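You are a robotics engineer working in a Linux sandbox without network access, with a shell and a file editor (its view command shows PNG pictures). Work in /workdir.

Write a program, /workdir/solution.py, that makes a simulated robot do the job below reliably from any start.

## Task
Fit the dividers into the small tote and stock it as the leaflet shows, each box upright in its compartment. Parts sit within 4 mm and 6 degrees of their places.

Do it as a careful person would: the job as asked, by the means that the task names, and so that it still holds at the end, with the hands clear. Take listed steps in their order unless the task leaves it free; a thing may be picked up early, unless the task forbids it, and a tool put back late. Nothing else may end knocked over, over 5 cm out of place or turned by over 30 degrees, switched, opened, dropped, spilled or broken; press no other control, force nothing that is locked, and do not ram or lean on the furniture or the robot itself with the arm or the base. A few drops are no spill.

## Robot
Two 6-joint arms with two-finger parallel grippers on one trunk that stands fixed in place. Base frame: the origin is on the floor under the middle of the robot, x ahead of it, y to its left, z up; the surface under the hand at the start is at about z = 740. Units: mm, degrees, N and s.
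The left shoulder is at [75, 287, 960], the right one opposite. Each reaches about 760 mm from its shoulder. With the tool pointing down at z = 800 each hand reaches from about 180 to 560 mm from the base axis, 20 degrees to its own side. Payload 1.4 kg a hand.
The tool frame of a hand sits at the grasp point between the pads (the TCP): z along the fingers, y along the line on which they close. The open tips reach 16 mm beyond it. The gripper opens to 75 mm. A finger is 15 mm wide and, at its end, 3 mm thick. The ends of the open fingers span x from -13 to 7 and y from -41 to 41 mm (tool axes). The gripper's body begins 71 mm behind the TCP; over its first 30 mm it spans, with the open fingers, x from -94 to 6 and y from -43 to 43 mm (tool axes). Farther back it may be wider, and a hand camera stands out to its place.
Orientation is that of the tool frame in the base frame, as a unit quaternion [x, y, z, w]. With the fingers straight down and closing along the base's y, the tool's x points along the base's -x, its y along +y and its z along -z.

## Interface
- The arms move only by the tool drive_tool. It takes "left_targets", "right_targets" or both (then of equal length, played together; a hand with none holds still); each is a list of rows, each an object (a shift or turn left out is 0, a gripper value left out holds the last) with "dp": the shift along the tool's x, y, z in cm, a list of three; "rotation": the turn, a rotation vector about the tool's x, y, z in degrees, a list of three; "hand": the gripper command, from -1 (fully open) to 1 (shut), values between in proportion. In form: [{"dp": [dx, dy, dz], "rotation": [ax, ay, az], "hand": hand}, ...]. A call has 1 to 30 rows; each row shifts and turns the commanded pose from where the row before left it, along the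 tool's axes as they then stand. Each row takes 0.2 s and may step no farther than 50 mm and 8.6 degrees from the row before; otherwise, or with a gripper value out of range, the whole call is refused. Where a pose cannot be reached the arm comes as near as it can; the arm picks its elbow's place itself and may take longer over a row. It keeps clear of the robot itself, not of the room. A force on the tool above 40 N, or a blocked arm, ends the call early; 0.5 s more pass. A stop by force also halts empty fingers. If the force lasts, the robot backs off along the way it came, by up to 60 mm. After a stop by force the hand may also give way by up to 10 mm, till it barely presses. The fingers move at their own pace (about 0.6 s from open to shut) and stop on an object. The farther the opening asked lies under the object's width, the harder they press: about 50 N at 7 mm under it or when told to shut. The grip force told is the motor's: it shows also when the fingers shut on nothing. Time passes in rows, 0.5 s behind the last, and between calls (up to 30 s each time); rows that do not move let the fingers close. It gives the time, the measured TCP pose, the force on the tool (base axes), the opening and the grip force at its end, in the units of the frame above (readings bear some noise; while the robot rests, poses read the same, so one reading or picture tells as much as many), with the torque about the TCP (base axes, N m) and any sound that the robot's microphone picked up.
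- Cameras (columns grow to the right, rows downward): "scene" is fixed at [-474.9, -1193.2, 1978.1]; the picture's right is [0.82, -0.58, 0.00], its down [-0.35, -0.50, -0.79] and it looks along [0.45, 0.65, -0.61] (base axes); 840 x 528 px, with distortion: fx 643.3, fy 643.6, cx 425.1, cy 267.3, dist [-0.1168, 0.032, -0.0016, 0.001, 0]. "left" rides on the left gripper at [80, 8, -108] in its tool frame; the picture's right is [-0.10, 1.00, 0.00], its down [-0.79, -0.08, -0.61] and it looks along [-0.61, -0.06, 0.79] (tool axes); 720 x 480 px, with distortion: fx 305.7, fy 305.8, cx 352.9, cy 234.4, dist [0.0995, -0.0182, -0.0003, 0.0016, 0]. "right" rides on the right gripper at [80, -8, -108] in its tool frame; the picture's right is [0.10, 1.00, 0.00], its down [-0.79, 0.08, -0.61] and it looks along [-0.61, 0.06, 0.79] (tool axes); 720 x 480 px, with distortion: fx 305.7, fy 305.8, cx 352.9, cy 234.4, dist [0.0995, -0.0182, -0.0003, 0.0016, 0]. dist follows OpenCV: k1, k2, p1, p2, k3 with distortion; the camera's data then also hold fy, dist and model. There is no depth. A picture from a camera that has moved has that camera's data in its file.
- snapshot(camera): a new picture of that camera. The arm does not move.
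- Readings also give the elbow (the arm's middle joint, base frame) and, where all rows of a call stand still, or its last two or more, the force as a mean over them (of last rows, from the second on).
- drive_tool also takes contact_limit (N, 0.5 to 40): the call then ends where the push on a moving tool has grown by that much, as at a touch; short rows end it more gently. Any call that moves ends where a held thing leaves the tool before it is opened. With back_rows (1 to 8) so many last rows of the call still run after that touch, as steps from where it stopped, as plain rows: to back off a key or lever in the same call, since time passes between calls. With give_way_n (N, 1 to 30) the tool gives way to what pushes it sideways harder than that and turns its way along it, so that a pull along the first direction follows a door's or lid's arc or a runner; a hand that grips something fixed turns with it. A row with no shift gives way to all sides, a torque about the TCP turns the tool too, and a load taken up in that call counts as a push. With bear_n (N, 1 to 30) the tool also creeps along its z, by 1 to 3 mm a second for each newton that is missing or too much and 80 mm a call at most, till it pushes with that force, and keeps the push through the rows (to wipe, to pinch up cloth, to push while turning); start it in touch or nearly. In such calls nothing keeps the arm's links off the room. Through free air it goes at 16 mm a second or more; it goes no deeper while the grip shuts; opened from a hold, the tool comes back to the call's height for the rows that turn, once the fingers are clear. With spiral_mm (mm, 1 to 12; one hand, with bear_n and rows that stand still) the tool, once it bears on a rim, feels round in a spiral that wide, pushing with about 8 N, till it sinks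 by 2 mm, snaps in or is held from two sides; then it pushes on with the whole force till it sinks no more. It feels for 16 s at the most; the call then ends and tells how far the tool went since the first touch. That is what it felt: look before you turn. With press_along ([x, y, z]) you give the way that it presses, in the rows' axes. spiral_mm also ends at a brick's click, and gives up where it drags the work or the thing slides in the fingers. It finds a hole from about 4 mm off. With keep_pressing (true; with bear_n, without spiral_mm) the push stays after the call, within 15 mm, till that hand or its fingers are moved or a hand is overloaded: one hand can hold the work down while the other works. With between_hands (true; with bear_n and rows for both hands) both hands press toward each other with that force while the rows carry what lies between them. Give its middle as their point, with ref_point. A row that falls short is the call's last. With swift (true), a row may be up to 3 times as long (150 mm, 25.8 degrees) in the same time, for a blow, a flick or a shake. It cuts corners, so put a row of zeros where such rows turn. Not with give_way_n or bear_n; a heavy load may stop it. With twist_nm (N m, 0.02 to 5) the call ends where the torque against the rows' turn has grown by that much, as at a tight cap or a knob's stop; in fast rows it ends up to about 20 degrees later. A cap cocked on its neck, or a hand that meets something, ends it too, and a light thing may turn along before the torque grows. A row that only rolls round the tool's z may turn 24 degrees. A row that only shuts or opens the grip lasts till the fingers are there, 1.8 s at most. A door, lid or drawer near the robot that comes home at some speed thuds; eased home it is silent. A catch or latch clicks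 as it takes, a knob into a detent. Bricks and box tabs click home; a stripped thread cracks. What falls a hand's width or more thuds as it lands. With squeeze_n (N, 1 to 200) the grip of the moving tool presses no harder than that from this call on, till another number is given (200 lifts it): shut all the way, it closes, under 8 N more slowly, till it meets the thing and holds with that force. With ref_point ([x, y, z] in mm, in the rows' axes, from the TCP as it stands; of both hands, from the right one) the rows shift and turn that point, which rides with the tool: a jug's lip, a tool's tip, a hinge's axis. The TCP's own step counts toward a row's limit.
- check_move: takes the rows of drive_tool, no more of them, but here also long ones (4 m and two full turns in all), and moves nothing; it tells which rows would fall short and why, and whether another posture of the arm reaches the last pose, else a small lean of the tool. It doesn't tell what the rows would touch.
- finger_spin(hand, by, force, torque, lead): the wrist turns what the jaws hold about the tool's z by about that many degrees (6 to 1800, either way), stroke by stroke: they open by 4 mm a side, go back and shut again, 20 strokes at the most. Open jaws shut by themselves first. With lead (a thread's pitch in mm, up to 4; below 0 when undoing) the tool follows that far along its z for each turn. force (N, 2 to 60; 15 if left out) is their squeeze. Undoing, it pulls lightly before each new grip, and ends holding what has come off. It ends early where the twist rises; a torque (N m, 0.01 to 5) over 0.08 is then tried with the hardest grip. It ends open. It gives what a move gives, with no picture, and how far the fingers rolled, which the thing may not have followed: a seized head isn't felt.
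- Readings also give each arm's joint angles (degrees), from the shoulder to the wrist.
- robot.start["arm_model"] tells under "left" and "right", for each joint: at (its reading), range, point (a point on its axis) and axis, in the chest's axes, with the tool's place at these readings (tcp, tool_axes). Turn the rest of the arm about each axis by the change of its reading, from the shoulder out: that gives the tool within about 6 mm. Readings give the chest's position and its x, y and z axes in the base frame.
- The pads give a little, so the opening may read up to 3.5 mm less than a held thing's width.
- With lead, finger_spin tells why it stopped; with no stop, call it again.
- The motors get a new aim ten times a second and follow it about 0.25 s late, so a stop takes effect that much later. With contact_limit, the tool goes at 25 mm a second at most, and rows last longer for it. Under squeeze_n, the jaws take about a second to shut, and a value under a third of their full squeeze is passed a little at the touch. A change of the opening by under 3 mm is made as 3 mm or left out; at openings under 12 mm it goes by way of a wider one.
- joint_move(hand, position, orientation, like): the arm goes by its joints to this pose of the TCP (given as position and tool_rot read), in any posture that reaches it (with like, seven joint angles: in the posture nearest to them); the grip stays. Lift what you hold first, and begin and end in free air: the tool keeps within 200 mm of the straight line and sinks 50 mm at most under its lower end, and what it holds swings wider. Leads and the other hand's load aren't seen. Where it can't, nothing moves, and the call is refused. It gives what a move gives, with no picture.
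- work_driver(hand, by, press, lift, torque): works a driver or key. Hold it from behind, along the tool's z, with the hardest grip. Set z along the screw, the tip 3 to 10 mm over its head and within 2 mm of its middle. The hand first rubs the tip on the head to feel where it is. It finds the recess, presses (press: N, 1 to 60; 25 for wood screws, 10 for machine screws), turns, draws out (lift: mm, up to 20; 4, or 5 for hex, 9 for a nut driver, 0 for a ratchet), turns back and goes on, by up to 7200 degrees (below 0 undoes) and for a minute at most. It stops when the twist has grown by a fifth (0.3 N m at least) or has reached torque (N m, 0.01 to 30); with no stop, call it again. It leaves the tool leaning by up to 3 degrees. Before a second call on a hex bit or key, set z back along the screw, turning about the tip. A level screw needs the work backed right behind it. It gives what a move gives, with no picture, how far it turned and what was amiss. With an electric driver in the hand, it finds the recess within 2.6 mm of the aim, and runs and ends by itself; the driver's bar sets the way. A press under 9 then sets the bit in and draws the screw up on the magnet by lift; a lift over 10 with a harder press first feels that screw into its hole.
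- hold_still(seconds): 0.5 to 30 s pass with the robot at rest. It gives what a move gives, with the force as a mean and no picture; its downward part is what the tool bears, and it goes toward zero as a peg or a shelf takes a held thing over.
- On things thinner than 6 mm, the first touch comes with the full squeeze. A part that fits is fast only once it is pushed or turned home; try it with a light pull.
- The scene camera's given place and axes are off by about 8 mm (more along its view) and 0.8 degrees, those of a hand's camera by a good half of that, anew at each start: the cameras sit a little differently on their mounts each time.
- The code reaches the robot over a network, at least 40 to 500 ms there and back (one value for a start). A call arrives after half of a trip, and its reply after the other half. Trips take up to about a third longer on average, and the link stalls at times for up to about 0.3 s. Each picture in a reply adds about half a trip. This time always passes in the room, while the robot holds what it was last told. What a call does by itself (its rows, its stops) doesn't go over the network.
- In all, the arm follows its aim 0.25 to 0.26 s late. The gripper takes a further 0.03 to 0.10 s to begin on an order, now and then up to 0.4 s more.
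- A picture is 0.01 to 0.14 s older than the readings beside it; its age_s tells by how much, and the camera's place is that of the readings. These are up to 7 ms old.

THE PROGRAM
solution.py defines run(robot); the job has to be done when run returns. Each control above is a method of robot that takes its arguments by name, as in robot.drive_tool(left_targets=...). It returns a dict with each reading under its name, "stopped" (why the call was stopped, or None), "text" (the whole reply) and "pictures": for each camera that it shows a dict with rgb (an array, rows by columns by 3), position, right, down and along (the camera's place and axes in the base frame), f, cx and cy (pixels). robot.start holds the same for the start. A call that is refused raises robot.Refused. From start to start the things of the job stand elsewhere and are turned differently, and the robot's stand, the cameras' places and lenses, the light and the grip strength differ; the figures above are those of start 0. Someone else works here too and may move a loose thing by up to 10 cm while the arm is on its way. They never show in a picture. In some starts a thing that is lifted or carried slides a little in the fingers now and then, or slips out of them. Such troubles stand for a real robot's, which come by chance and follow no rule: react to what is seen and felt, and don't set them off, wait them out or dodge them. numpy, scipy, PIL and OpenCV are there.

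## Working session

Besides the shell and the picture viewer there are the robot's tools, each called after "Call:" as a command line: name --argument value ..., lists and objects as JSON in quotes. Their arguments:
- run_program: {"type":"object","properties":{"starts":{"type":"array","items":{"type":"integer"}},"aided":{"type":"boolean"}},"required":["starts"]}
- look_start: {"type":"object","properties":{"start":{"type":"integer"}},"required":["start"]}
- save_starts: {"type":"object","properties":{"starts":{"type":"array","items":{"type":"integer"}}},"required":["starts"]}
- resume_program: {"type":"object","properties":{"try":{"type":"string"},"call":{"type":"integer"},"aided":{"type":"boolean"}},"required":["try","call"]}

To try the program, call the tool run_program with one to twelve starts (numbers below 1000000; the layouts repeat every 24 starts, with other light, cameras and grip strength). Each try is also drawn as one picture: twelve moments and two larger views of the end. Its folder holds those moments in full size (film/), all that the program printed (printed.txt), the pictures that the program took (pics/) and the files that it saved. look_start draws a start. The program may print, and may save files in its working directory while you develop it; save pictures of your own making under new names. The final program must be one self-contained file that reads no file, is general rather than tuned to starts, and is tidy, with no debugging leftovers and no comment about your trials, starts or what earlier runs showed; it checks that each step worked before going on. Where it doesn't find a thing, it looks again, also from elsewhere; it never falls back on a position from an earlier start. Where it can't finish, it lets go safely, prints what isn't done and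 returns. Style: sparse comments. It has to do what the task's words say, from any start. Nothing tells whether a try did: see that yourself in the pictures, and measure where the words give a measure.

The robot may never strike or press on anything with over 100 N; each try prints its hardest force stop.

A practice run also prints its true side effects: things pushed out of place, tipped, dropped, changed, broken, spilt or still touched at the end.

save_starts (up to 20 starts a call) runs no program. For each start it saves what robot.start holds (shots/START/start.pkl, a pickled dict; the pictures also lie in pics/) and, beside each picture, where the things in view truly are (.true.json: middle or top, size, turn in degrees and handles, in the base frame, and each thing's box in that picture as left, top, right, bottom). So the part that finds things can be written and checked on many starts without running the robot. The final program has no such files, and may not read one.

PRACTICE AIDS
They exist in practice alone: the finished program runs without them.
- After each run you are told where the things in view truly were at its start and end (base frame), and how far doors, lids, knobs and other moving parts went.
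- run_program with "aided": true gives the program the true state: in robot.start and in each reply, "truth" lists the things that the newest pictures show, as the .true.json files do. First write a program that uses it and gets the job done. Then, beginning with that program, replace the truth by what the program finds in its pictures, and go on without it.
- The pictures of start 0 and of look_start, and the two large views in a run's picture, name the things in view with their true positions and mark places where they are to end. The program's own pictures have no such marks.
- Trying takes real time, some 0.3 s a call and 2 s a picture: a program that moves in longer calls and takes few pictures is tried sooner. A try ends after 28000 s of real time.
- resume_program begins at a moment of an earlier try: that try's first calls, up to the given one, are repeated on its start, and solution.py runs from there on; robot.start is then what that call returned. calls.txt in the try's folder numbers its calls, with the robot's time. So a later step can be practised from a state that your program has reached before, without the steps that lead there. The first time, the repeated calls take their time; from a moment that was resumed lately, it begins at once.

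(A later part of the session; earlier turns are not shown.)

```bash
cd /workdir; cat mod/f_world.py
```

```text
# ---------------------------------------------------------------- seeing

COUNTS = {"tote": 1, "leaflet": 1, "long": 2, "short": 3,
          "blue": 2, "pink": 1, "red": 2, "orange": 2, "purple": 2, "green": 2}


def moved_edges(T, edges):
    return np.concatenate([apply(T, edges[:, :1]), edges[:, 1:] @ T[:3, :3].T], 1)


def thinned(rows, count):
    return rows[np.linspace(0, len(rows) - 1, min(count, len(rows))).astype(int)]


def gap(points, solids, most=100):
    """The distance from each point to the nearest of the solids, up to most."""
    flat = points.reshape(-1, 3)
    nearest, low, high = np.full(len(flat), float(most)), flat.min(0), flat.max(0)
    for T, half in solids:
        middle, extent = T[:3, 3], abs(T[:3, :3]) @ half + most
        if (low < middle + extent).all() and (high > middle - extent).all():
            near = np.flatnonzero(flat[:, 2] < middle[2] + extent[2])
            beyond = abs((flat[near] - middle) @ T[:3, :3]) - half
            nearest[near] = np.minimum(nearest[near], norm(np.maximum(beyond, 0)) + np.minimum(beyond.max(-1), 0))
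    return nearest.reshape(points.shape[:-1])


class World:
    def __init__(self, state, arms):
        self.state, self.arms, self.things = state, arms, []
        self.notes = []
        self.leads, self.stands, self.ground, self.surveyed = [], {}, None, False
        self.album, self.ignorance, self.calibrated = [], state.copy(), False

    @property
    def tote(self):
        return self.of_kind("tote")[0]

    def close_survey(self):
        """The table is known to reach as far as the things that stand on it at first."""
        feet = [thing.corners()[:, :2] for thing in self.things if thing.kind in (*BOXES, "tote")]
        if feet and not self.surveyed:
            self.ground, self.surveyed = cv2.convexHull(np.vstack(feet).astype(np.float32)), True

    def on_ground(self, points, margin):
        return np.array([cv2.pointPolygonTest(self.ground, point[:2].tolist(), True) > margin for point in points])

    def over_tote(self, points):
        return np.any([(abs(apply(inverse(tote.pose()), np.atleast_2d(points))[:, :2]) < tote.shape.half[:2]).all(1)
                       for tote in self.of_kind("tote")], 0)

    def missing(self):
        return [kind for kind, count in COUNTS.items() if len(self.of_kind(kind)) < count]

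    def of_kind(self, kind):
        return [thing for thing in self.things if thing.kind == kind]

    def forget(self, thing):
        self.things.remove(thing)
        self.state.reset(thing.slot, 0)
        self.state.unused.append(thing.slot)

    def lose(self, thing):
        """Forgets a thing, but keeps its last place as a lead for the search."""
        if thing in self.things:
            self.leads.append((thing.kind, thing.pose()))
            self.forget(thing)

    def take_up(self, arm, thing, seen):
        """Notes a thing, last seen so in the tool's frame, as gripped. The pads centre it and square it up,
        unless they have caught a box by its corners."""
        seen = max(seen @ turns_of(thing.kind), key=lambda T: T[1, 1])
        normal = max([*seen[:3, :3].T, *-seen[:3, :3].T], key=lambda axis: axis[1])
        squaring = Rotation.align_vectors(Y, normal)[0].as_rotvec(degrees=True)
        askew = max(45 - np.degrees(np.arccos(min(arm.opening / 73.5, 1))), 0) * (thing.kind in BOXES)
        seen = from_twist([0, 0, 0, *unit(squaring) * max(norm(squaring) - askew, 0)]) @ seen
        thing.attach(arm, pose(seen[:3, 3] * [1, 0, 1], seen[:3, :3]), askew / 3)
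        thing.loosen(thing.leeway(1.2, 1, 0.55))
        for limb in self.arms:
            limb.held = thing if limb is arm else None
        if thing.kind in BOXES and not askew:
            thing.shape = thing.shape.squeezed(arm.opening)

    def set_free(self, arm, T):
        """Notes the load as let go at T. A divider that close to its place is guided by its slots."""
        thing, arm.held = arm.held, None
        thing.fallen = bool(T[2, 2] < 0.9)
        thing.shape = (FALLEN if thing.fallen else SHAPES)[thing.kind]
        if not self.over_tote(T[:3, 3]):
            thing.attach(None, T, 0)
            thing.loosen(thing.leeway(1.5, 1.5))
            return
        local = inverse(self.tote.pose()) @ T
        if thing.kind in BOXES:
            thing.attach(self.tote, local, (1.5, 1.5, 0.3, 0.2, 0.2, 1.5))
        else:
            homes = [nearest_turn(kind, local, home) for kind, home in SLOTS
                     if kind == thing.kind and norm((home - local)[:3, 3]) < 5]
            thing.attach(self.tote, [*homes, local][0], thing.IN_SLOTS)

    def solids(self, but=()):
        return [solid for thing in self.things if thing not in but for solid in thing.solids()]

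    def see(self, arm, picture):
        """Corrects the arm and the things by one picture, and returns the things that it confirms."""
        arm.moved_to(solve_joints(arm.sign, arm.camera_read(picture) @ inverse(arm.camera.anchor)))
        view = self.develop(arm, picture)
        if not self.calibrated:
            self.album.append((arm, view, [limb.q for limb in self.arms]))
        return self.interpret(arm, view)

    def interpret(self, arm, view):
        if arm.finger_fits < 3 and arm.opening > 74:
            view.covered = np.zeros_like(view.covered)
            arm.finger_fits += self.track(arm, view, [arm.fingers], 0.75).get(arm.fingers, 0) > 0.75
            view.covered = self.covered(arm)
        self.view = view
        for thing in self.things:
            if not thing.held and not thing.seated:
                thing.loosen(thing.leeway(0.08, 3 / thing.shape.half.max()))
        shares = self.locate(arm, view)
        if shares is None:
            return {}
        for thing in sorted({*shares, *self.of_kind("tote")}, key=lambda thing: (thing.kind != "tote", self.things.index(thing))):
            if not thing.rides or shares.get(self.tote, 1) > 0.5:
                shares.update(self.review(arm, view, thing))
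        self.discover(arm, view, shares)
        for kind in self.missing() * self.surveyed:
            self.seek(arm, view, kind, shares)
        for thing, share in shares.items():
            if share > 0.6:
                thing.misses = 0
                self.tell_top(arm, view, thing)
            elif share < 0.35 and self.absent(arm, view, thing) and (not thing.rides or shares.get(self.tote, 0) > 0.6):
                thing.misses += 1
                if thing.misses > 1:
                    self.notes.append(("forget", thing.kind, thing.pose()[:3, 3].round(), share))
                    self.lose(thing)
        return {thing: share for thing, share in shares.items() if thing in self.things}

    def leaf_through(self, order):
        """Goes through the first pictures once more, and rates how well they are explained."""
        rating = 0
        for arm in self.arms:
            arm.finger_fits = 0
        for arm, view, joints in (self.album[k] for k in order):
            for limb, q in zip(self.arms, joints):
                limb.moved_to(q)
            for thing in self.interpret(arm, view):
                share, _, count = self.agreement(arm, view, thing)
                rating += (share - 0.65) * min(count, 100)
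        return rating

    def calibrate(self):
        """One early mismatch can mislead the filter for good, so it starts over a few times and keeps the best."""
        joints, results = [arm.q for arm in self.arms], []
        for attempt in range(4):
            if attempt:
                for thing in list(self.things):
                    self.forget(thing)
                self.state.restore(self.ignorance)
                self.leaf_through(RNG.permutation(len(self.album)))
            self.state.P[:] = self.ignorance[1] * 0.3 ** 2
            for arm in self.arms:
                arm.fingers.loosen(0.2)
            for thing in self.things:
                thing.loosen(thing.leeway(4, 2, 0.07))
            rating = self.leaf_through(RNG.permutation(len(self.album)))
            for arm, q in zip(self.arms, joints):
                arm.moved_to(q)
            results.append((rating, self.state.copy(), list(self.state.unused), list(self.things)))
            self.ratings = [round(result[0]) for result in results]
            self.each = getattr(self, "each", []) + [[(t.kind, t.pose()) for t in self.things]]
        _, state, self.state.unused, self.things = max(results, key=lambda result: result[0])
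        self.state.restore(state)
        self.album, self.calibrated = [], True
        note("CALIBRATED", self.ratings)

    def locate(self, arm, view):
        """Tracks all things; where most of them disagree, again with ever less trust in the arm."""
        before = self.state.copy()
        for slack in (0, 0, 0.4, 1.2):
            arm.doubt(slack)
            for thing in self.things * (not self.surveyed):
                thing.loosen(thing.leeway(4 * slack, 2 * slack))
            shares = self.track(arm, view, self.things)
            groups = collections.defaultdict(list)
            for thing in shares:
                if not thing.held:
                    groups[thing.parent or (thing.kind if thing.kind in DIVIDERS else thing)].append(thing)
            fits = [self.agreement(arm, view, *group) for group in groups.values()]
            votes = [share > 0.65 for share, _, count in fits if count >= 25]
            if slack:
                self.notes.append(("locate", slack, votes))
            if sum(votes) >= max(len(votes) / 2, 2) or not slack and len(votes) <= 1 + sum(votes):
                return shares
            self.state.restore(before)
        return self.track(arm, view, self.things) if self.uncertainty(arm) < 4 else None

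    def absent(self, arm, view, thing):
        """Whether a thing that ought to be in plain view is not there."""
        if thing.held or thing.seated or thing.kind in ("tote", "leaflet") or thing not in self.things:
            return False
        shown, tinted = self.tinted(arm, view, thing, thing.shape.skin)
        return shown.sum() >= 14 and tinted[shown].mean() < 0.25 and self.agreement(arm, view, thing)[2] >= 25

    def tell_top(self, arm, view, thing):
        """Weighs the marks of a thing that may have tumbled, and turns its frame over if they lie at the other end."""
        if thing.top_proof < 40 and thing in self.things:
            (shown, here), (shown_too, there) = (self.tinted(arm, view, thing, thing.shape.marks * mirror)
                                                 for mirror in (1, (1, 1, -1)))
            thing.top_proof += sum(there & shown & shown_too) - sum(here & shown & shown_too)
            self.notes.append(("top", thing.kind, thing.top_proof, sum(shown & shown_too)))
            if thing.top_proof <= -5:
                thing.top_proof, thing.fallen = -thing.top_proof, True
                thing.attach(thing.parent, thing.local() @ turn(X, 180), thing.leeway(1.5, 1.5, 0.5))

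    def uncertainty(self, arm):
        """By how many mm the camera may miss the best known thing."""
        rates = [self.relative(arm, thing)[1][:3] for thing in self.things if not thing.parent]
        return min([np.sqrt(np.trace(J @ self.state.P @ J.T)) for J in rates], default=99)

    def agreement(self, arm, view, *things):
        """The share of these things' edge points that agree with the picture, in all and for the worst direction,
        and how many of the points the picture tells apart."""
        sights = self.in_sight(arm, view, things)
        if not sights:
            return 0, 0, 0
        lead = things[0].pose()
        T = inverse(arm.camera.pose()) @ lead
        edges = np.concatenate([moved_edges(inverse(lead) @ thing.pose(), rows) for thing, rows in sights.items()])
        agree, axis = abs(view.edge_offsets(T, edges, 2)[0]) < 0.9, abs(edges[:, 1]).argmax(1)
        return (agree.mean(), min([agree[axis == k].mean() for k in range(3) if sum(axis == k) >= 8], default=1),
                len(np.unique(view.lens.pixels(apply(T, edges[:, 0])) // 2.5, axis=0)))

    def review(self, arm, view, thing):
        """Fits a thing afresh, with all that rides on it, if it seems to have shifted; returns their agreements."""
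        family = [thing, *(child for child in self.things if child.parent is thing)]
        share, worst, count = self.agreement(arm, view, *family)
        before, anchor, corners = self.state.copy(), thing.anchor, thing.corners()
        for sigma in thing.freedom() * (count >= 25 and not (share > 0.65 and worst > 0.35)):
            thing.attach(thing.parent, anchor if thing.seated else thing.local(), sigma)
            if thing.held and thing.parent is not arm:
                thing.parent.doubt(0.4)
            self.track(arm, view, family, 0.7)
            new_share, new_worst, new_count = self.agreement(arm, view, *family)
            better = (new_share > 0.72 and new_worst > 0.55 and new_share + new_worst > share + worst + 0.3
                      and new_count > 0.7 * count and (abs(self.state.x[thing.slot]) < 3.3 * np.add(sigma, 0.1)).all())
            sure = better and (norm(thing.corners() - corners).max() < 4 or self.plain(arm, view, thing, 0.5))
            self.notes.append(("review", thing.kind, round(share, 2), round(worst, 2), count, round(new_share, 2), round(new_worst, 2), self.state.x[thing.slot].round(1), better, sure))
            if sure:
                break
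            thing.anchor = anchor
            self.state.restore(before)
        shares = {member: self.agreement(arm, view, *(family if member is thing else [member])) for member in family}
        return {member: share for member, (share, _, count) in shares.items() if count}

    def covered(self, arm):
        """The part of a picture that the arms hide; the fingers hide nothing of a box between them."""
        parts = arm.outline(arm.camera) + arm.partner.outline(arm.camera)
        between = self.extent(arm, [arm.held] if arm.held and arm.held.kind in BOXES else [])
        return arm.lens.cover(parts[:2], 5) & ~between | arm.lens.cover(parts[2:], 5)

    def develop(self, arm, picture):
        covered = self.covered(arm)
        spots = apply(inverse(arm.camera.pose()), grid(range(200, 620, 6), range(-560, 560, 6), [TABLE]))
        at, clear = arm.lens.locate(spots, covered)
        colours = picture["rgb"][at][clear] + 1.0
        red, blue = np.log(colours[:, ::2] / colours[:, 1:2]).T
        colours = colours[(red > 0.04) & (red < 0.42) & (blue < -0.08) & (blue > -0.4) & (red - blue > 0.2)]
        if len(colours) > 300:
            arm.table_tints.append(np.median(colours, 0))
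        return View(picture["rgb"], arm.lens, covered, np.median(arm.table_tints or [TABLE_TINT], 0))

    def in_sight(self, arm, view, things):
        """The edge points of each thing that nothing hides."""
        camera, solids, sights = arm.camera.pose(), self.solids(), {}
        for thing in things:
            points = apply(thing.pose(), thing.shape.edges[:, 0])
< truncated lines 280-293 >
...verse(T)) @ (thing.jacobian() - arm.camera.jacobian())

    def align(self, arm, view, sights):
        """Searches coarsely wherever the state is too uncertain for the fine fit to catch."""
        P = self.state.P.copy()
        relations = {thing: self.relative(arm, thing) for thing in sights}
        rates = {thing: view.edge_offsets(T, thinned(sights[thing], 20), 2)[1] @ J for thing, (T, J) in relations.items()}

        def blur(thing):
            return np.sqrt(np.mean(np.sum(rates[thing] @ P * rates[thing], 1)).clip(0))

        standing = [thing for thing in sights if not thing.held]
        for group in [standing] * (len(standing) > 1) + [[thing] for thing in sights]:
            lead = min(group, key=blur)
            if blur(lead) < 1.3 or sum(len(sights[thing]) for thing in group) < 20:
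                continue
            T, J = self.relative(arm, lead)
            S = J @ P @ J.T + 1e-4 * np.eye(6)
            root = np.linalg.cholesky(S)
            edges = thinned(np.concatenate([moved_edges(inverse(lead.pose()) @ thing.pose(), sights[thing])
                                            for thing in group]), 140)
            tops = [(view.tints[thing.shape.tint], apply(inverse(lead.pose()) @ thing.pose(), thing.shape.top[::3]))
                    for thing in group if thing.kind in BOXES and not thing.fallen and not thing.held and blur(lead) > 5]

            def score(v, tolerance):
                poses = T @ from_twist(v @ root.T)
                total = view.edge_score(poses, edges, tolerance) - 0.1 * (v ** 2).sum(1)
                for tint, points in tops:
                    at, clear = view.lens.locate(apply(poses, points), view.covered)
                    total += (clear * (tint[at] - 0.6)).mean(1) * 0.5 * len(edges) / len(group)
                return total

            count = int(np.clip(150 * blur(lead), 400, 3000))
            best = climb(score, RNG.normal(size=(2 * count, 6)) * 1.3, np.full(6, 0.5), min(3 * blur(lead), 16), count)
            found, gain = T @ from_twist(root @ best), P @ J.T @ np.linalg.inv(S)
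            for _ in range(2):
                self.state.x += gain @ to_twist(inverse(self.relative(arm, lead)[0]) @ found)
            P -= gain @ J @ P

    def track(self, arm, view, things, least=0.5, search=True):
        """An iterated Kalman update from those of the things whose edges agree with the picture."""
        state, prior = self.state, self.state.x.copy()
        if search:
            self.align(arm, view, self.in_sight(arm, view, things))
        sights = self.in_sight(arm, view, things)
        agreement = {}
        for reach in (5, 4, 3, 3, 2, 2):
            rates, weights, pulls = [], [], []
            for thing, edges in sights.items():
                T, J = self.relative(arm, thing)
                offsets, slopes = view.edge_offsets(T, edges, reach)
                agreement[thing] = np.mean(abs(offsets) < 0.45 * reach)
                if agreement[thing] > (least if reach == 2 else 0.4):
                    trust = 100 / max(len(edges), 40) * min(1, 300 / norm(T[:3, 3])) ** 2
                    w = trust * (abs(offsets) < 50) / (1 + (3 * offsets / reach) ** 2) ** 2
                    rates.append(J)
                    weights.append(slopes.T * w @ slopes @ J)
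                    pulls.append(slopes.T @ (w * offsets))
            if not rates:
                state.x[:] = prior
                return agreement
            J, HJ = np.vstack(rates), np.vstack(weights)
            gain = np.linalg.solve((np.eye(len(J)) + HJ @ state.P @ J.T).T, J @ state.P).T
            state.x[:] = prior + gain @ (np.concatenate(pulls) + HJ @ (state.x - prior))
        state.P -= gain @ HJ @ state.P
        state.P[:] = (state.P + state.P.T) / 2
        return agreement

    def tinted(self, arm, view, thing, skin):
        """Which of these points of a thing are in sight, and which have its tint."""
        T, camera = thing.pose(), arm.camera.pose()
        at, loom = view.sample(inverse(camera) @ T, skin)
        covered = hidden(camera[:3, 3], apply(T, skin[:, 0]), self.solids(but=[thing]))
        return (loom > 0) & ~covered, view.tints[thing.shape.tint][at]

    @staticmethod
    def extent(arm, things):
        return arm.lens.cover([apply(inverse(arm.camera.pose()) @ T, half * CORNERS)
                               for thing in things for T, half in thing.solids()], 4)

    def scatter(self, arm, view, mask, turns, points, levels):
        """Middles for a turned shape at these heights that bring these points of it onto pixels of the mask,
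        and which of them are worth a try."""
        camera, pixels = arm.camera.pose(), np.argwhere(mask & ~view.covered)[:, ::-1]
        if len(pixels) < 120:
            return None, np.zeros(0, bool)
        rays = view.lens.rays(pixels[RNG.integers(len(pixels), size=len(turns))]) @ camera[:3, :3].T
        points = apply(turns, points[RNG.integers(len(points), size=(len(turns), 1))])[:, 0]
        ranges = (levels + points[:, 2] - camera[2, 3]) / np.minimum(rays[:, 2], -1e-3)
        middles = camera[:3, 3] + rays * ranges[:, None] - points
        near = ((middles[:, :2] > WORK_AREA[0]) & (middles[:, :2] < WORK_AREA[1])).all(1)
        near &= (ranges > 50) & (ranges * norm(rays) < 620)
        return middles, near & (near.mean() * len(pixels) >= 80)

    def guess_standing(self, arm, view, kind, taken):
        """The likeliest pose on the table of a thing of this kind among the pixels not yet explained."""
        shape, back = SHAPES[kind], inverse(arm.camera.pose())
        level, edges = TABLE + 6 * (kind in DIVIDERS) + shape.half[2], thinned(shape.edges, 70)
        fresh = view.tints[shape.tint] & ~taken
        yaws = RNG.uniform(-90, 90, 3000) * (0.4 if kind in ("tote", "leaflet") else 1)
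        middles, near = self.scatter(arm, view, fresh, turn(Z, yaws), shape.top, level)
        if not near.any():
            return None

        def poses(v):
            return shift(v[..., 0], v[..., 1], level) @ turn(Z, v[..., 2])

        def score(v, tolerance):
            T = back @ poses(v)
            at, loom = view.sample(T, shape.skin)
            return (view.edge_score(T, edges, tolerance)
                    + ((loom > 0) * np.where(fresh[at], 0.5, -0.8)).sum(-1) * 40 / len(shape.skin))

        sigma = np.array([5, 5, 250 / shape.half.max()])
        best = climb(score, np.column_stack([middles[:, :2], yaws])[near], sigma, 12, 500)
        return poses(best) if score(best[None], 3)[0] > 4 else None

    def guess_fallen(self, arm, view, kind):
        """Likely poses, of any tilt and height, of a thing of this kind."""
        shape, camera = FALLEN[kind], arm.camera.pose()
        edges, count = thinned(shape.edges, 80), 5000
        tint = cv2.morphologyEx(view.tints[shape.tint].astype(np.uint8), cv2.MORPH_OPEN, np.ones((3, 3), np.uint8))
        tint = cv2.morphologyEx(tint, cv2.MORPH_CLOSE, np.ones((15, 15), np.uint8)) > 0
        fresh = tint & ~self.extent(arm, [thing for thing in self.things
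                                          if shape.tint in ("white", FALLEN[thing.kind].tint)])
        worth = np.where(fresh, 1.0, np.where(self.extent(arm, self.things), -0.2, -1.2))
        area = 8 * (shape.half.prod() / shape.half).sum() / len(shape.skin)
        flat = RNG.random((count, 1)) < 0.4
        turns = np.column_stack([RNG.uniform(-180, 180, count), [0, 90] + RNG.normal(0, 25, (count, 2)) * ~flat])
        turns = pose(rotation=Rotation.from_euler("ZYX", turns, degrees=True).as_matrix())
        levels = TABLE + abs(turns[:, 2, :3]) @ shape.half + RNG.uniform(0, 90, count) * RNG.integers(2, size=count)
        middles, near = self.scatter(arm, view, fresh, turns, shape.skin[:, 0], levels)
        if not near.any():
            return
        # Each guess: the direction and the depth of the middle, and the rotation, all in the camera's frame.
        crowd = to_twist(inverse(camera) @ pose(middles[near]) @ turns[near])
        crowd[:, :2] /= crowd[:, 2:3]
        weight = area * np.median(crowd[:, 2]) ** 2 / 250

        def poses(v):
            return from_twist(np.concatenate([v[..., :2] * v[..., 2:3], v[..., 2:]], -1))

        def score(v, tolerance):
            T = poses(v)
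            at, loom = view.sample(T, shape.skin)
            heights = (camera @ T)[:, 2]
            lowest = heights[:, 3] - abs(heights[:, :3]) @ shape.half - TABLE
            return (view.edge_score(T, edges, tolerance) + weight * (loom * worth[at]).sum(-1)
                    - abs(lowest - np.clip(lowest, 0, 100)))

        for _ in range(3):
            yield camera @ poses(climb(score, RNG.permutation(crowd)[:count // 2],
                                       np.array([0.02, 0.02, 14, 9, 9, 9]), 20, 800, 9))

    def discover(self, arm, view, shares):
        """Adds the things that stand on the table in the picture and were not known there."""
        taken = self.extent(arm, [thing for thing, share in shares.items() if share > 0.5])
        for kind in ("purple", "blue", "green", "orange", "red", "tote", "leaflet", "long", "short"):
            misses = 0
            while misses < 2 and self.state.unused and (kind in BOXES or COUNTS[kind] > sum(
                    shares.get(thing, 1) > 0.5 for thing in self.of_kind(kind))):
                T = self.guess_standing(arm, view, kind, taken)
                if T is None:
                    break
                name = self.shade(arm, view, T) if kind == "red" else kind
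                before = self.state.copy()
                thing = Thing(self.state, name, None, shift(z=SHAPES[name].half[2] - SHAPES[kind].half[2]) @ T,
                              (25, 25, 0.1, 0.05, 0.05, 10))
                inside = self.surveyed and kind in (*BOXES, *DIVIDERS) and self.over_tote(T[:3, 3])
                rivals = [other for other in self.things if self.overlap(thing, other)]
                self.things = [other for other in self.things if other not in rivals] + [thing]
                found = not inside and self.convincing(arm, view, thing) and all(
                    not other.seated and (other.kind == name or shares.get(other, 0) < 0.5) for other in rivals)
                taken |= self.extent(arm, [thing])
                self.things += rivals
                if found:
                    shares[self.adopt(thing, rivals)] = 1
                else:
                    self.state.restore(before)
                    self.forget(thing)
                    misses += 1

    def seek(self, arm, view, kind, shares):
        """Looks for a missing thing in its places in the tote, and then in any pose at all."""
        if kind in ("tote", "leaflet") or not self.of_kind("tote"):
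            return
        for parent, anchor in itertools.chain([(self.tote, local) for name, local in SLOTS if name == kind],
                                              ((None, T) for T in self.guess_fallen(arm, view, kind))):
            before = self.state.copy()
            thing = Thing(self.state, kind, parent, anchor, 0, fallen=not parent)
            thing.loosen(thing.freedom()[0])
            self.things.append(thing)
            if self.convincing(arm, view, thing) and not any(self.overlap(thing, other) for other in self.things[:-1]):
                shares[self.adopt(thing, [])] = 1
                return
            self.state.restore(before)
            self.forget(thing)

    def adopt(self, thing, rivals):
        """Lets a new find take the place of what was wrongly believed to be there."""
        if self.surveyed and len(thing.shape.marks):
            thing.top_proof = 0
        if thing.kind in ("tote", "leaflet") and len(self.of_kind(thing.kind)) > 1:
            rivals = rivals + self.of_kind(thing.kind)[:1]
        for other in set(rivals):
            if other.kind == thing.kind:
                for child in self.things:
                    child.parent = thing if child.parent is other else child.parent
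            self.forget(other)
        return thing

    @staticmethod
    def overlap(thing, other):
        if other.held:
            return False
        if norm(thing.pose()[:3, 3] - other.pose()[:3, 3]) < (5 if thing.seated or thing.fallen else 20):
            return other.kind != "tote"
        depth = gap(apply(thing.pose(), thing.shape.edges[:, 0] * 0.98), other.solids())
        return (depth < (-2.5 if thing.parent or thing.fallen else 0.5)).mean() > 0.05

    def shade(self, arm, view, T):
        """Tells the red box from the pink one by its top."""
        top = grid(range(-22, 23, 3), range(-22, 23, 3), [BOXES["red"] / 2])
        at, clear = view.lens.locate(apply(inverse(arm.camera.pose()) @ T, top), view.covered)
        redness = np.percentile(view.redness[at][clear], 70) if clear.any() else 0
        self.notes.append(("shade", round(float(redness), 2)))
        return "red" if redness > 0.56 else "pink"

    def convincing(self, arm, view, thing):
        """Fits a supposed thing to the picture, and tells whether it is plainly there."""
        self.track(arm, view, [thing], 0.7, search=thing.parent is not None)
        share, worst, count = self.agreement(arm, view, thing)
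        self.notes.append(("new", thing.kind, thing.pose()[:3, 3].round(), *np.round([share, worst, count], 2), False))
        if share < 0.7 or worst < 0.5 or count < 34:
            return False
        if self.plain(arm, view, thing):
            self.notes.append(("new", thing.kind, thing.pose()[:3, 3].round(), *np.round([share, worst, count], 2), True))
            return True
        if self.plain(arm, view, thing, 0):
            self.leads.append((thing.kind, thing.pose()))
        return False

    def plain(self, arm, view, thing, rigour=1.0):
        """Whether a fitted thing has its tint, enough of it is in sight, and its edges pin it down."""
        shown, tinted = self.tinted(arm, view, thing, thing.shape.skin)
        edges, camera = self.in_sight(arm, view, [thing]).get(thing), arm.camera.pose()
        if edges is None or 2 * tinted[shown].sum() <= shown.sum() and not (thing.parent or thing.kind == "tote" and rigour < 1):
            return False
        offsets, slopes = view.edge_offsets(self.relative(arm, thing)[0], edges, 2)
        slopes = slopes[abs(offsets) < 0.9][:, thing.leeway(1, 1) > 0]
        sigma = np.sqrt(np.trace(np.linalg.inv(slopes.T @ slopes + 1e-3 * np.eye(slopes.shape[1]))[:2, :2]))
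        top = apply(thing.pose(), thing.shape.skin[:, 0] if thing.fallen else thing.shape.top)
        clear = view.lens.locate(apply(inverse(camera), top), view.covered)[1]
        if thing.kind != "tote":
            clear &= ~hidden(camera[:3, 3], top, self.solids(but=[thing]))
        least = 0.6 if thing.fallen else {"tote": 0.4, "leaflet": 0.2, "long": 0.93, "short": 0.93}.get(thing.kind, 0.6)
        return (thing.held or clear.mean() >= least * rigour) and sigma * rigour < (3 if thing.fallen else 1.5)
```

```bash
cd /workdir; cat mod/a_geom.py mod/b_kin.py mod/c_shapes.py mod/d_view.py
```

```text
"""Fits the dividers into the small tote and stocks it as the leaflet shows.

Units are mm and degrees. Poses are 4x4 matrices; a twist is (shift, rotation vector).
One Kalman filter holds the errors of both arms and the poses of all things; each
picture of a hand camera corrects it by fitting the things' edges.
"""
import collections
import contextlib
import copy
import itertools

import cv2
import numpy as np
from scipy.spatial.transform import Rotation

RNG = np.random.default_rng(0)
X, Y, Z = np.eye(3)


# ---------------------------------------------------------------- geometry

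def norm(v):
    return np.linalg.norm(v, axis=-1)


def unit(v):
    return v / (norm(v)[..., None] + 1e-12)


def skew(v):
    return np.cross(np.eye(3), np.asarray(v, float)[..., None, :])


def pose(position=(0, 0, 0), rotation=np.eye(3)):
    T = np.zeros(np.broadcast_shapes(np.shape(position)[:-1], np.shape(rotation)[:-2]) + (4, 4))
    T[..., :3, :3], T[..., :3, 3], T[..., 3, 3] = rotation, position, 1
    return T


def shift(x=0, y=0, z=0):
    return pose(np.stack(np.broadcast_arrays(x, y, z), -1))


def turn(axis, angle):
    a, K = np.radians(angle)[..., None, None], skew(axis)
    return pose(rotation=np.eye(3) + np.sin(a) * K + (1 - np.cos(a)) * K @ K)


def from_twist(v):
    v = np.asarray(v, float)
    return pose(v[..., :3], Rotation.from_rotvec(v[..., 3:], degrees=True).as_matrix())


def to_twist(T):
    return np.concatenate([T[..., :3, 3], Rotation.from_matrix(T[..., :3, :3]).as_rotvec(degrees=True)], -1)


def inverse(T):
    R = np.swapaxes(T[..., :3, :3], -1, -2)
    return pose(-(R @ T[..., :3, 3:])[..., 0], R)


def apply(T, points):
    return points @ np.swapaxes(T[..., :3, :3], -1, -2) + T[..., None, :3, 3]


def adjoint(T):
    R = T[:3, :3]
    return np.block([[R, np.radians(skew(T[:3, 3]) @ R)], [np.zeros((3, 3)), R]])


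def heading(T):
    return np.degrees(np.arctan2(T[..., 1, 0], T[..., 0, 0]))


def wrap(angle, period):
    return (angle + period / 2) % period - period / 2


def grid(*axes):
    return np.array(list(itertools.product(*axes)), float)


def spread(a, b, step):
    """Points along the line from a to b, clear of its ends."""
    a, b = np.asarray(a, float), np.asarray(b, float)
    n = max(1, round(norm(b - a) / step))
    return a + (np.arange(n)[:, None] + 0.5) / n * (b - a)


# ---------------------------------------------------------------- the arms' build

LOW = np.array([-148, -88, 22, -88, 2, -118.0])
HIGH = np.array([173, 118, 175, 88, 178, 118.0])
TCP = shift(44, 0, 166.3)
FRICTION = np.array([0.27, 0.85, 0.62, 0.5, 0.38, 0.35])
AXES = np.array([Z, Y, Y, Y, X, Z])
MASSES = [(1.3, (0, 0, 132)), (1.0, (-30, 0, 122)), (0.45, (0, 0, 37)), (0.35, (0, 0, 0)), (0.7, (8, 0, 70))]


def joint_axes(sign):
    return AXES * np.array([sign, 1, 1, 1, sign, sign])[:, None]


def link_frames(sign, q):
    """The frames behind each joint; sign is 1 for the right arm and -1 for the left."""
    steps = [(60, -300 * sign, 960), (20, 0, 0), (0, 0, 264), (-60, 0, 245), (0, 0, 74), (0, 0, 0)]
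    q = q - np.array([0, 0, 0, 0, 90, 0])
    T, frames = np.eye(4), []
    for j, axis in enumerate(joint_axes(sign)):
        T = T @ pose(steps[j]) @ turn(axis, q[..., j])
        frames.append(T)
    return np.stack(frames, -3)


def with_tool(frames):
    return np.concatenate([frames, frames[..., 5:, :, :] @ TCP], -3)


def forward(sign, q):
    return link_frames(sign, q)[..., 5, :, :] @ TCP


def solve_joints(sign, T):
    """Joint angles for a tool pose, elbow up; NaN out of reach."""
    wrist = (T @ inverse(TCP))[..., :3, 3] - [60, -300 * sign, 960]
    swing = np.degrees(np.arctan2(wrist[..., 1], wrist[..., 0]))
    M = turn(Z, -swing) @ T
    lean = np.arctan2(M[..., 0, 2], M[..., 2, 2]) % (2 * np.pi)
    out = norm(wrist[..., :2]) - 20 - 74 * np.sin(lean)
    up = wrist[..., 2] - 74 * np.cos(lean)
    upper, fore = 264, np.hypot(60, 245)
    cos = (out ** 2 + up ** 2 - upper ** 2 - fore ** 2) / (2 * upper * fore)
    bend = np.arccos(np.where(abs(cos) < 1, cos, np.nan))
    shoulder = np.arctan2(out, up) - np.arctan2(fore * np.sin(bend), upper + fore * np.cos(bend))
    elbow = bend + np.arctan2(60, 245)
    return np.degrees(np.stack([
        sign * np.radians(swing), shoulder, elbow, lean - shoulder - elbow,
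        np.pi / 2 - sign * np.arcsin(np.clip(M[..., 1, 2], -1, 1)),
        sign * np.arctan2(M[..., 1, 0], M[..., 1, 1])], -1))


def joint_margin(q):
    """Degrees to the nearest joint limit, or half the mm of reach that are left."""
    slack = 516 * (1 - np.cos(np.radians(q[..., 2] - 13.8) / 2)) - 1.3
    return np.nan_to_num(np.minimum(np.minimum(q - LOW, HIGH - q).min(-1), slack / 2), nan=-99)


def joint_twists(sign, frames):
    """The twist of the tool for one degree of each joint, as columns."""
    axes = (frames[:, :3, :3] @ joint_axes(sign)[..., None])[..., 0]
    return np.hstack([np.radians(np.cross(frames[:, :3, 3], axes)), axes]).T


def gravity_torques(sign, q):
    frames = link_frames(sign, q)
    axes = (frames[..., :3, :3] @ joint_axes(sign)[..., None])[..., 0]
    torques = np.zeros(np.shape(q))
    for link, (mass, middle) in enumerate(MASSES, 1):
        levers = apply(frames[..., link, :, :], np.array([middle])) - frames[..., :link + 1, :3, 3]
        torques[..., :link + 1] += (np.cross(levers, -9.81e-3 * mass * Z) * axes[..., :link + 1, :]).sum(-1)
    return torques


def pointing(yaw, pitch):
    """Tool orientation: straight down, then tipped by pitch toward yaw."""
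    return turn(Z, yaw) @ turn(Y, 180 - np.asarray(pitch, float))


# ---------------------------------------------------------------- shapes

TABLE = 740
WORK_AREA = np.array([[110, -780], [920, 700]])


class Shape:
    """Solids that block and hide, edge points to fit, skin points whose tint tells the kind,
    and marks without that tint, which tell top from bottom."""

    def __init__(self, size, tint, edges, skin, solids=None, marks=(), step=5):
        self.half = np.array(size, float) / 2
        self.tint = tint
        self.solids = solids or [(np.eye(4), self.half)]
        rows = [(p, unit(b - a), n, m) for a, b, n, m in edges for p in spread(a, b, step)]
        self.edges = np.array(rows)  # point, direction and the normals of the two faces
        self.ranges = np.tile([0, 800], (len(rows), 1))  # from how far each shows clearly
        self.skin, self.marks = (np.array(points, float).reshape(-1, 2, 3) for points in (skin, marks))  # with normals
        self.top = self.skin[self.skin[:, 1, 2] > 0.1, 0]

    def squeezed(self, opening):
        shape = copy.deepcopy(self)
        shape.edges[:, 0, 1] *= max(opening + 0.3, 50.3) / (2 * self.half[1])
        return shape


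CORNERS = grid((-1, 1), (-1, 1), (-1, 1))


def block_edges(size):
    half = np.array(size) / 2
    return [((s * u + t * v - w) * half, (s * u + t * v + w) * half, s * u, t * v)
            for u, v, w in ((X, Y, Z), (Y, Z, X), (Z, X, Y)) for s in (-1, 1) for t in (-1, 1)]


def outline(T, width, depth):
    ring = apply(T, np.array([[-1, -1, 0], [1, -1, 0], [1, 1, 0], [-1, 1, 0]]) * [width / 2, depth / 2, 0])
    return [(ring[k - 1], ring[k], T[:3, 2], T[:3, 2]) for k in range(4)]


def box_shape(colour, standing):
    """A standing box goes without its bottom edges, which the stripe printed above them mimics."""
    height = BOXES[colour]
    size = np.array([52, 52, height])
    skin = [((s * w + a * u + b * v) * size / 2, s * w)
            for u, v, w in ((X, Y, Z), (Y, Z, X), (Z, X, Y)) for s in (-1, 1)
            for a, b in grid(*[np.linspace(-0.8, 0.8, 4)] * 2)]
    stripe = [(26 * n + a * np.cross(n, Z) + (8 - height / 2) * Z, n) for n in (X, Y, -X, -Y) for a in range(-20, 21, 10)]
    edges = [edge for edge in block_edges(size) if edge[1][2] > 0 or not standing]
    return Shape(size, "rose" if colour in ("pink", "red") else colour, edges, skin, marks=stripe)


def divider_shape(tint, length):
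    size = (length, 3, 60)
    return Shape(size, tint, block_edges(size),
                 [(p, Z) for p in spread((-length / 2, 0, 30), (length / 2, 0, 30), 7)])


def lying_shape(tint, length, slots, slot_side):
    """A divider that shows a face."""
    def on_faces(xs, zs):
        return [((x, 1.5 * side, z), side * Y) for x, z, side in grid(xs, zs, (-1, 1))]

    size = (length, 3, 60)
    return Shape(size, tint, block_edges(size), on_faces(np.linspace(-0.46, 0.46, 12) * length, (-24, -8, 8, 24)),
                 marks=on_faces(slots, slot_side * np.arange(6, 27, 4)))


def tote_shape():
    walls = [(shift(x=s * 101), np.array([4, 155, 35])) for s in (-1, 1)]
    walls += [(shift(y=s * 151), np.array([105, 4, 35])) for s in (-1, 1)]
    walls += [(shift(x, y, -3), np.array([7, 4, 32])) for x, y in grid((-32.8, 32.8), (-143, 143))]
    rim = [edge for inset in (0, 8.5, 15.5) for edge in outline(shift(z=34.4), 210 - inset, 310 - inset)]
    skin = [((x, y, 35), Z) for x, y in grid(np.linspace(-85, 85, 5), np.linspace(-135, 135, 7))]
    shape = Shape((210, 310, 70), "grey", rim, skin, walls)
    # From near, the groove in the rim is sharp and the rounded inner edge is not.
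    inset = (shape.half - abs(shape.edges[:, 0]))[:, :2].min(1)
    shape.ranges[(inset > 2) & (inset < 6), 1] = shape.ranges[inset > 6, 0] = 210
    return shape


def leaflet_shape():
    face = shift(z=-128) @ turn(Y, -60) @ shift(x=154.5)
    prop = shift(x=190, z=-128) @ turn(Y, -120) @ shift(x=95)
    skin = [(p, face[:3, 2]) for p in apply(face, grid(np.linspace(-140, 140, 7), np.linspace(-200, 200, 9), [0]))]
    solids = [(face @ shift(z=-2), np.array([150.5, 211, 2])), (prop, np.array([95, 211, 2]))]
    return Shape((300, 422, 256), "white", outline(face, 301, 422), skin, solids)


def fingers_shape():
    """The outline of the open fingers as the hand's camera sees it."""
    line = np.array([(-31.3, 37.5, -19), (-18.9, 37.5, 0), (-6.1, 37.5, 14.8), (5.25, 37.5, 14.8),
                     (5.25, 40.2, 14.8), (6.65, 44.2, -13.9), (7.7, 56.2, -45)])
    edges = [(a * mirror, b * mirror, X, X) for mirror in ((1, 1, 1), (1, -1, 1)) for a, b in zip(line, line[1:])]
    return Shape((1, 1, 1), None, edges, [], step=2)


DIVIDERS = ("long", "short")
BOXES = {"blue": 96, "pink": 94, "red": 92, "orange": 88, "purple": 86, "green": 84}
SHAPES = {colour: box_shape(colour, True) for colour in BOXES}
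SHAPES.update({"tote": tote_shape(), "leaflet": leaflet_shape(), "fingers": fingers_shape(),
               "long": divider_shape("yellow", 292), "short": divider_shape("streak", 192)})
FALLEN = {**SHAPES, **{colour: box_shape(colour, False) for colour in BOXES},
          "long": lying_shape("yellow", 292, (-74.25, 0, 74.25), 1), "short": lying_shape("white", 192, (-32.8, 32.8), -1)}

# The leaflet's plan in the tote's frame (x away from the robot, y to its left), in its order of steps.
FLOOR = -31
ROWS = [(65.7, ("blue", "blue", "pink", "red")),
        (0, ("orange", "purple", None, "red")),
        (-65.7, ("orange", "purple", "green", "green"))]
STEPS = [[("long", shift(x, 0, FLOOR + 30) @ turn(Z, 90)) for x in (32.8, -32.8)],
         [("short", shift(0, y, FLOOR + 30)) for y in (-74.25, 0, 74.25)]]
STEPS += [[(colour, shift(x, y, FLOOR + BOXES[colour] / 2))
           for colour, y in zip(colours, (111.4, 37.1, -37.1, -111.4)) if colour] for x, colours in ROWS]
SLOTS = [slot for step in STEPS for slot in step]


def turns_of(kind):
    return turn(Z, np.arange(0, 360, 90 if kind in BOXES else 180))


def nearest_turn(kind, T, goal):
    """The one among the like turns of a goal that lies nearest to T."""
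    goals = goal @ turns_of(kind)
    return goals[np.argmax(np.trace(inverse(goals) @ T, 0, 1, 2))]


def misfit(kind, T, goal):
    return to_twist(inverse(goal) @ nearest_turn(kind, goal, T))


def finger_points(opening, side):
    """Points on the skin of one finger, in the tool frame."""
    levels = [(15, -7, 3), (8, -13, 4), (0, -19, 5), (-7, -24, 6), (-14, -29, 7), (-26, -40, 12),
              (-38, -58, 17), (-52, -94, 24), (-64, -94, 26)]
    shut = np.array([(x, side * y, z) for z, far, thick in levels
                     for x in np.linspace(7, far, 2 + (7 - far) // 14) for y in (0, thick)])
    return shut + side * np.asarray(opening)[..., None, None] / 2 * Y


# ---------------------------------------------------------------- pictures

TABLE_TINT = np.array([128, 108, 90], np.float32)
TINTS = {"blue": (130, 155, 0.15), "purple": (50, 95, 0.13), "rose": (-14, 22, 0.2), "orange": (-66, -40, 0.42),
         "yellow": (-102, -68, 0.16), "green": (-152, -108, 0.15)}


class Lens:
    def __init__(self, picture):
        self.focal = np.array([picture["f"], picture.get("fy", picture["f"])])
        self.centre = np.array([picture["cx"] - 0.25, picture["cy"] - 0.4])
        self.dist = np.array(picture.get("dist", np.zeros(5)), float)
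        self.size = np.array(picture["rgb"].shape[1::-1])

    def pixels(self, points):
        z = np.maximum(points[..., 2], 1.0)
        x, y = points[..., 0] / z, points[..., 1] / z
        r = np.minimum(x * x + y * y, 2.4)
        k1, k2, p1, p2 = self.dist[:4]
        gain = 1 + k1 * r + k2 * r * r + 2 * p1 * y + 2 * p2 * x
        return np.stack([x * gain + p2 * r, y * gain + p1 * r], -1) * self.focal + self.centre

    def rays(self, pixels):
        K = np.array([[self.focal[0], 0, self.centre[0]], [0, self.focal[1], self.centre[1]], [0, 0, 1]])
        flat = cv2.undistortPoints(pixels.astype(float)[:, None], K, self.dist)[:, 0]
        return np.column_stack([flat, np.ones(len(flat))])

    def cover(self, parts, grow, rim=0):
        """The part of the picture that these convex point sets take up, and a rim around the picture."""
        mask = np.zeros(self.size[::-1], np.uint8)
        mask[[0, -1]] = mask[:, [0, -1]] = rim > 0
        for part in parts:
            part = part[part[:, 2] > 0.2 * norm(part)]
            if len(part) > 2:
                cv2.fillConvexPoly(mask, cv2.convexHull(self.pixels(part).round().astype(np.int32)), 1)
        return cv2.dilate(mask, np.ones((2 * grow + 1,) * 2, np.uint8)) > 0

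    def locate(self, points, covered, uv=None):
        """Whole pixels (rows, columns) of points in the camera's frame, and which of them are in clear view."""
        uv = self.pixels(points) if uv is None else uv
        inside = (points[..., 2] > 20) & ((uv > 3) & (uv < self.size - 4)).all(-1)
        u, v = np.moveaxis(np.where(inside[..., None], uv + 0.5, 0).astype(int), -1, 0)
        return (v, u), inside & ~covered[v, u]


def hidden(eye, points, solids):
    """Which points lie behind one of the solids."""
    behind = np.zeros(np.broadcast_shapes(np.shape(eye)[:-1] + (1,), points.shape[:-1]), bool)
    for T, half in solids:
        back = inverse(T)
        start = apply(back, eye[..., None, :])
        way = apply(back, points) - start + 1e-9
        a, b = (0.4 - half - start) / way, (half - 0.4 - start) / way
        enter, leave = np.minimum(a, b).max(-1), np.maximum(a, b).min(-1)
        behind |= (enter < leave) & (enter < 1) & (leave > 0)
    return behind


class View:
    """One picture, white-balanced on the table top, with its edges and tints."""

    def __init__(self, rgb, lens, covered, table_tint):
        self.lens, self.covered = lens, covered
        self.rgb = (rgb + 1.0).astype(np.float32) * (TABLE_TINT / table_tint).astype(np.float32)
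        soft = cv2.GaussianBlur(self.rgb, (0, 0), 1.0)
        self.redness, blueness = np.log(soft[..., 0] / soft[..., 1]), np.log(soft[..., 2] / soft[..., 1])
        hue, chroma = np.degrees(np.arctan2(blueness, self.redness)), np.hypot(self.redness, blueness)
        self.tints = {name: (hue > a) & (hue < b) & (chroma > least) for name, (a, b, least) in TINTS.items()}
        light = self.rgb.min(2)
        ridge = cv2.morphologyEx(light, cv2.MORPH_TOPHAT, np.ones((13, 13), np.uint8))
        streak = (ridge > 22) & (light > 125) & (chroma < 0.13)
        self.tints.update(grey=(chroma < 0.11) & (light > 55), white=(chroma < 0.16) & (light > 105),
                          streak=cv2.dilate(streak.astype(np.uint8), np.ones((3, 3), np.uint8)) > 0)
        dx, dy = (cv2.Sobel(soft, -1, *order) for order in ((1, 0), (0, 1)))
        edges = cv2.Canny(dx.astype(np.int16), dy.astype(np.int16), 20, 40, L2gradient=True) > 0
        across = np.degrees(np.arctan2(2 * (dx * dy).sum(2), (dx * dx - dy * dy).sum(2))) / 2
        self.distance = np.array([
            cv2.distanceTransform((~edges | (abs(wrap(across - k * 22.5, 180)) > 18)).astype(np.uint8), cv2.DIST_L2, 3)
            for k in range(8)])

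    def edge_score(self, poses, edges, tolerance):
        """How well the edge points lie on like edges of the picture, for each pose in the camera's frame."""
        points, eye = edges[:, 0], inverse(poses)[:, :3, 3]
        facing = np.any([eye @ n.T > (points * n).sum(1) for n in (edges[:, 2], edges[:, 3])], 0)
        seen = apply(poses, points)
        uv = self.lens.pixels(seen)
        (v, u), clear = self.lens.locate(seen, self.covered, uv)
        along = self.lens.pixels(apply(poses, points + edges[:, 1])) - uv
        sector = np.round(np.arctan2(along[..., 0], -along[..., 1]) * 8 / np.pi).astype(int) % 8
        return ((0.6 - np.minimum(self.distance[sector, v, u] / tolerance, 1)) * (clear & facing)).sum(-1)

    def sample(self, poses, skin):
        """For each pose: the pixels of the skin points, and how large they loom (0 out of sight)."""
        sight = inverse(poses)[..., None, :3, 3] - skin[:, 0]
        depth = (sight * skin[:, 1]).sum(-1)
        at, clear = self.lens.locate(apply(poses, skin[:, 0]), self.covered)
        return at, (clear & (depth > 10)) * depth / norm(sight) ** 3

    def edge_offsets(self, T, edges, reach):
        """Pixels from each edge point to the picture's edge beside it, and their rates by the twist of T."""
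        points, directions = edges[:, 0], edges[:, 1]
        seen = apply(T, points)
        uv = self.lens.pixels(seen)
        rates = np.stack([self.lens.pixels(seen + 0.01 * axis) - uv for axis in T[:3, :3].T], -1) / 0.01
        along = (rates @ directions[..., None])[..., 0]
        along /= norm(along)[:, None] + 1e-9
        across = along[:, ::-1] * [1, -1]
        steps = np.arange(-reach - 1, reach + 1.01, 0.5)
        profile = 0
        for k in (-1.5, 0, 1.5):
            xy = (uv[:, None] + steps[:, None] * across[:, None] + k * along[:, None]).astype(np.float32)
            profile += cv2.remap(self.rgb, xy, None, cv2.INTER_CUBIC, borderMode=cv2.BORDER_REPLICATE) / 3
        slope = norm(profile[:, 2:] - profile[:, :-2])
        before, here, after = slope[:, :-2], slope[:, 1:-1], slope[:, 2:]
        peak = (here > before) & (here >= after) & (here > 7)
        offsets = np.where(peak, steps[2:-2] + 0.25 * (before - after) / np.minimum(before - 2 * here + after, -1e-6), 99)
        best = np.argmax(peak * np.sqrt(here) / (1 + (3 * offsets / reach) ** 2), 1)
        rates = (across[:, None] @ rates)[:, 0]
        return offsets[np.arange(len(best)), best], np.hstack([rates, np.radians(np.cross(points, rates))])


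def climb(score, guesses, sigma, tolerance, count, rounds=5):
    """Narrows a crowd of guesses down to the best, with an ever tighter tolerance in pixels."""
    for _ in range(rounds):
        best = guesses[np.argsort(-score(guesses, max(tolerance, 3)))[:count // 25]]
        guesses = best[RNG.integers(len(best), size=count)] + RNG.normal(size=(count, len(sigma))) * sigma
        guesses[:len(best)] = best
        sigma, tolerance = sigma * 0.05 ** (1 / rounds), tolerance * 0.17 ** (1 / rounds)
    return guesses[np.argmax(score(guesses, 3))]
```

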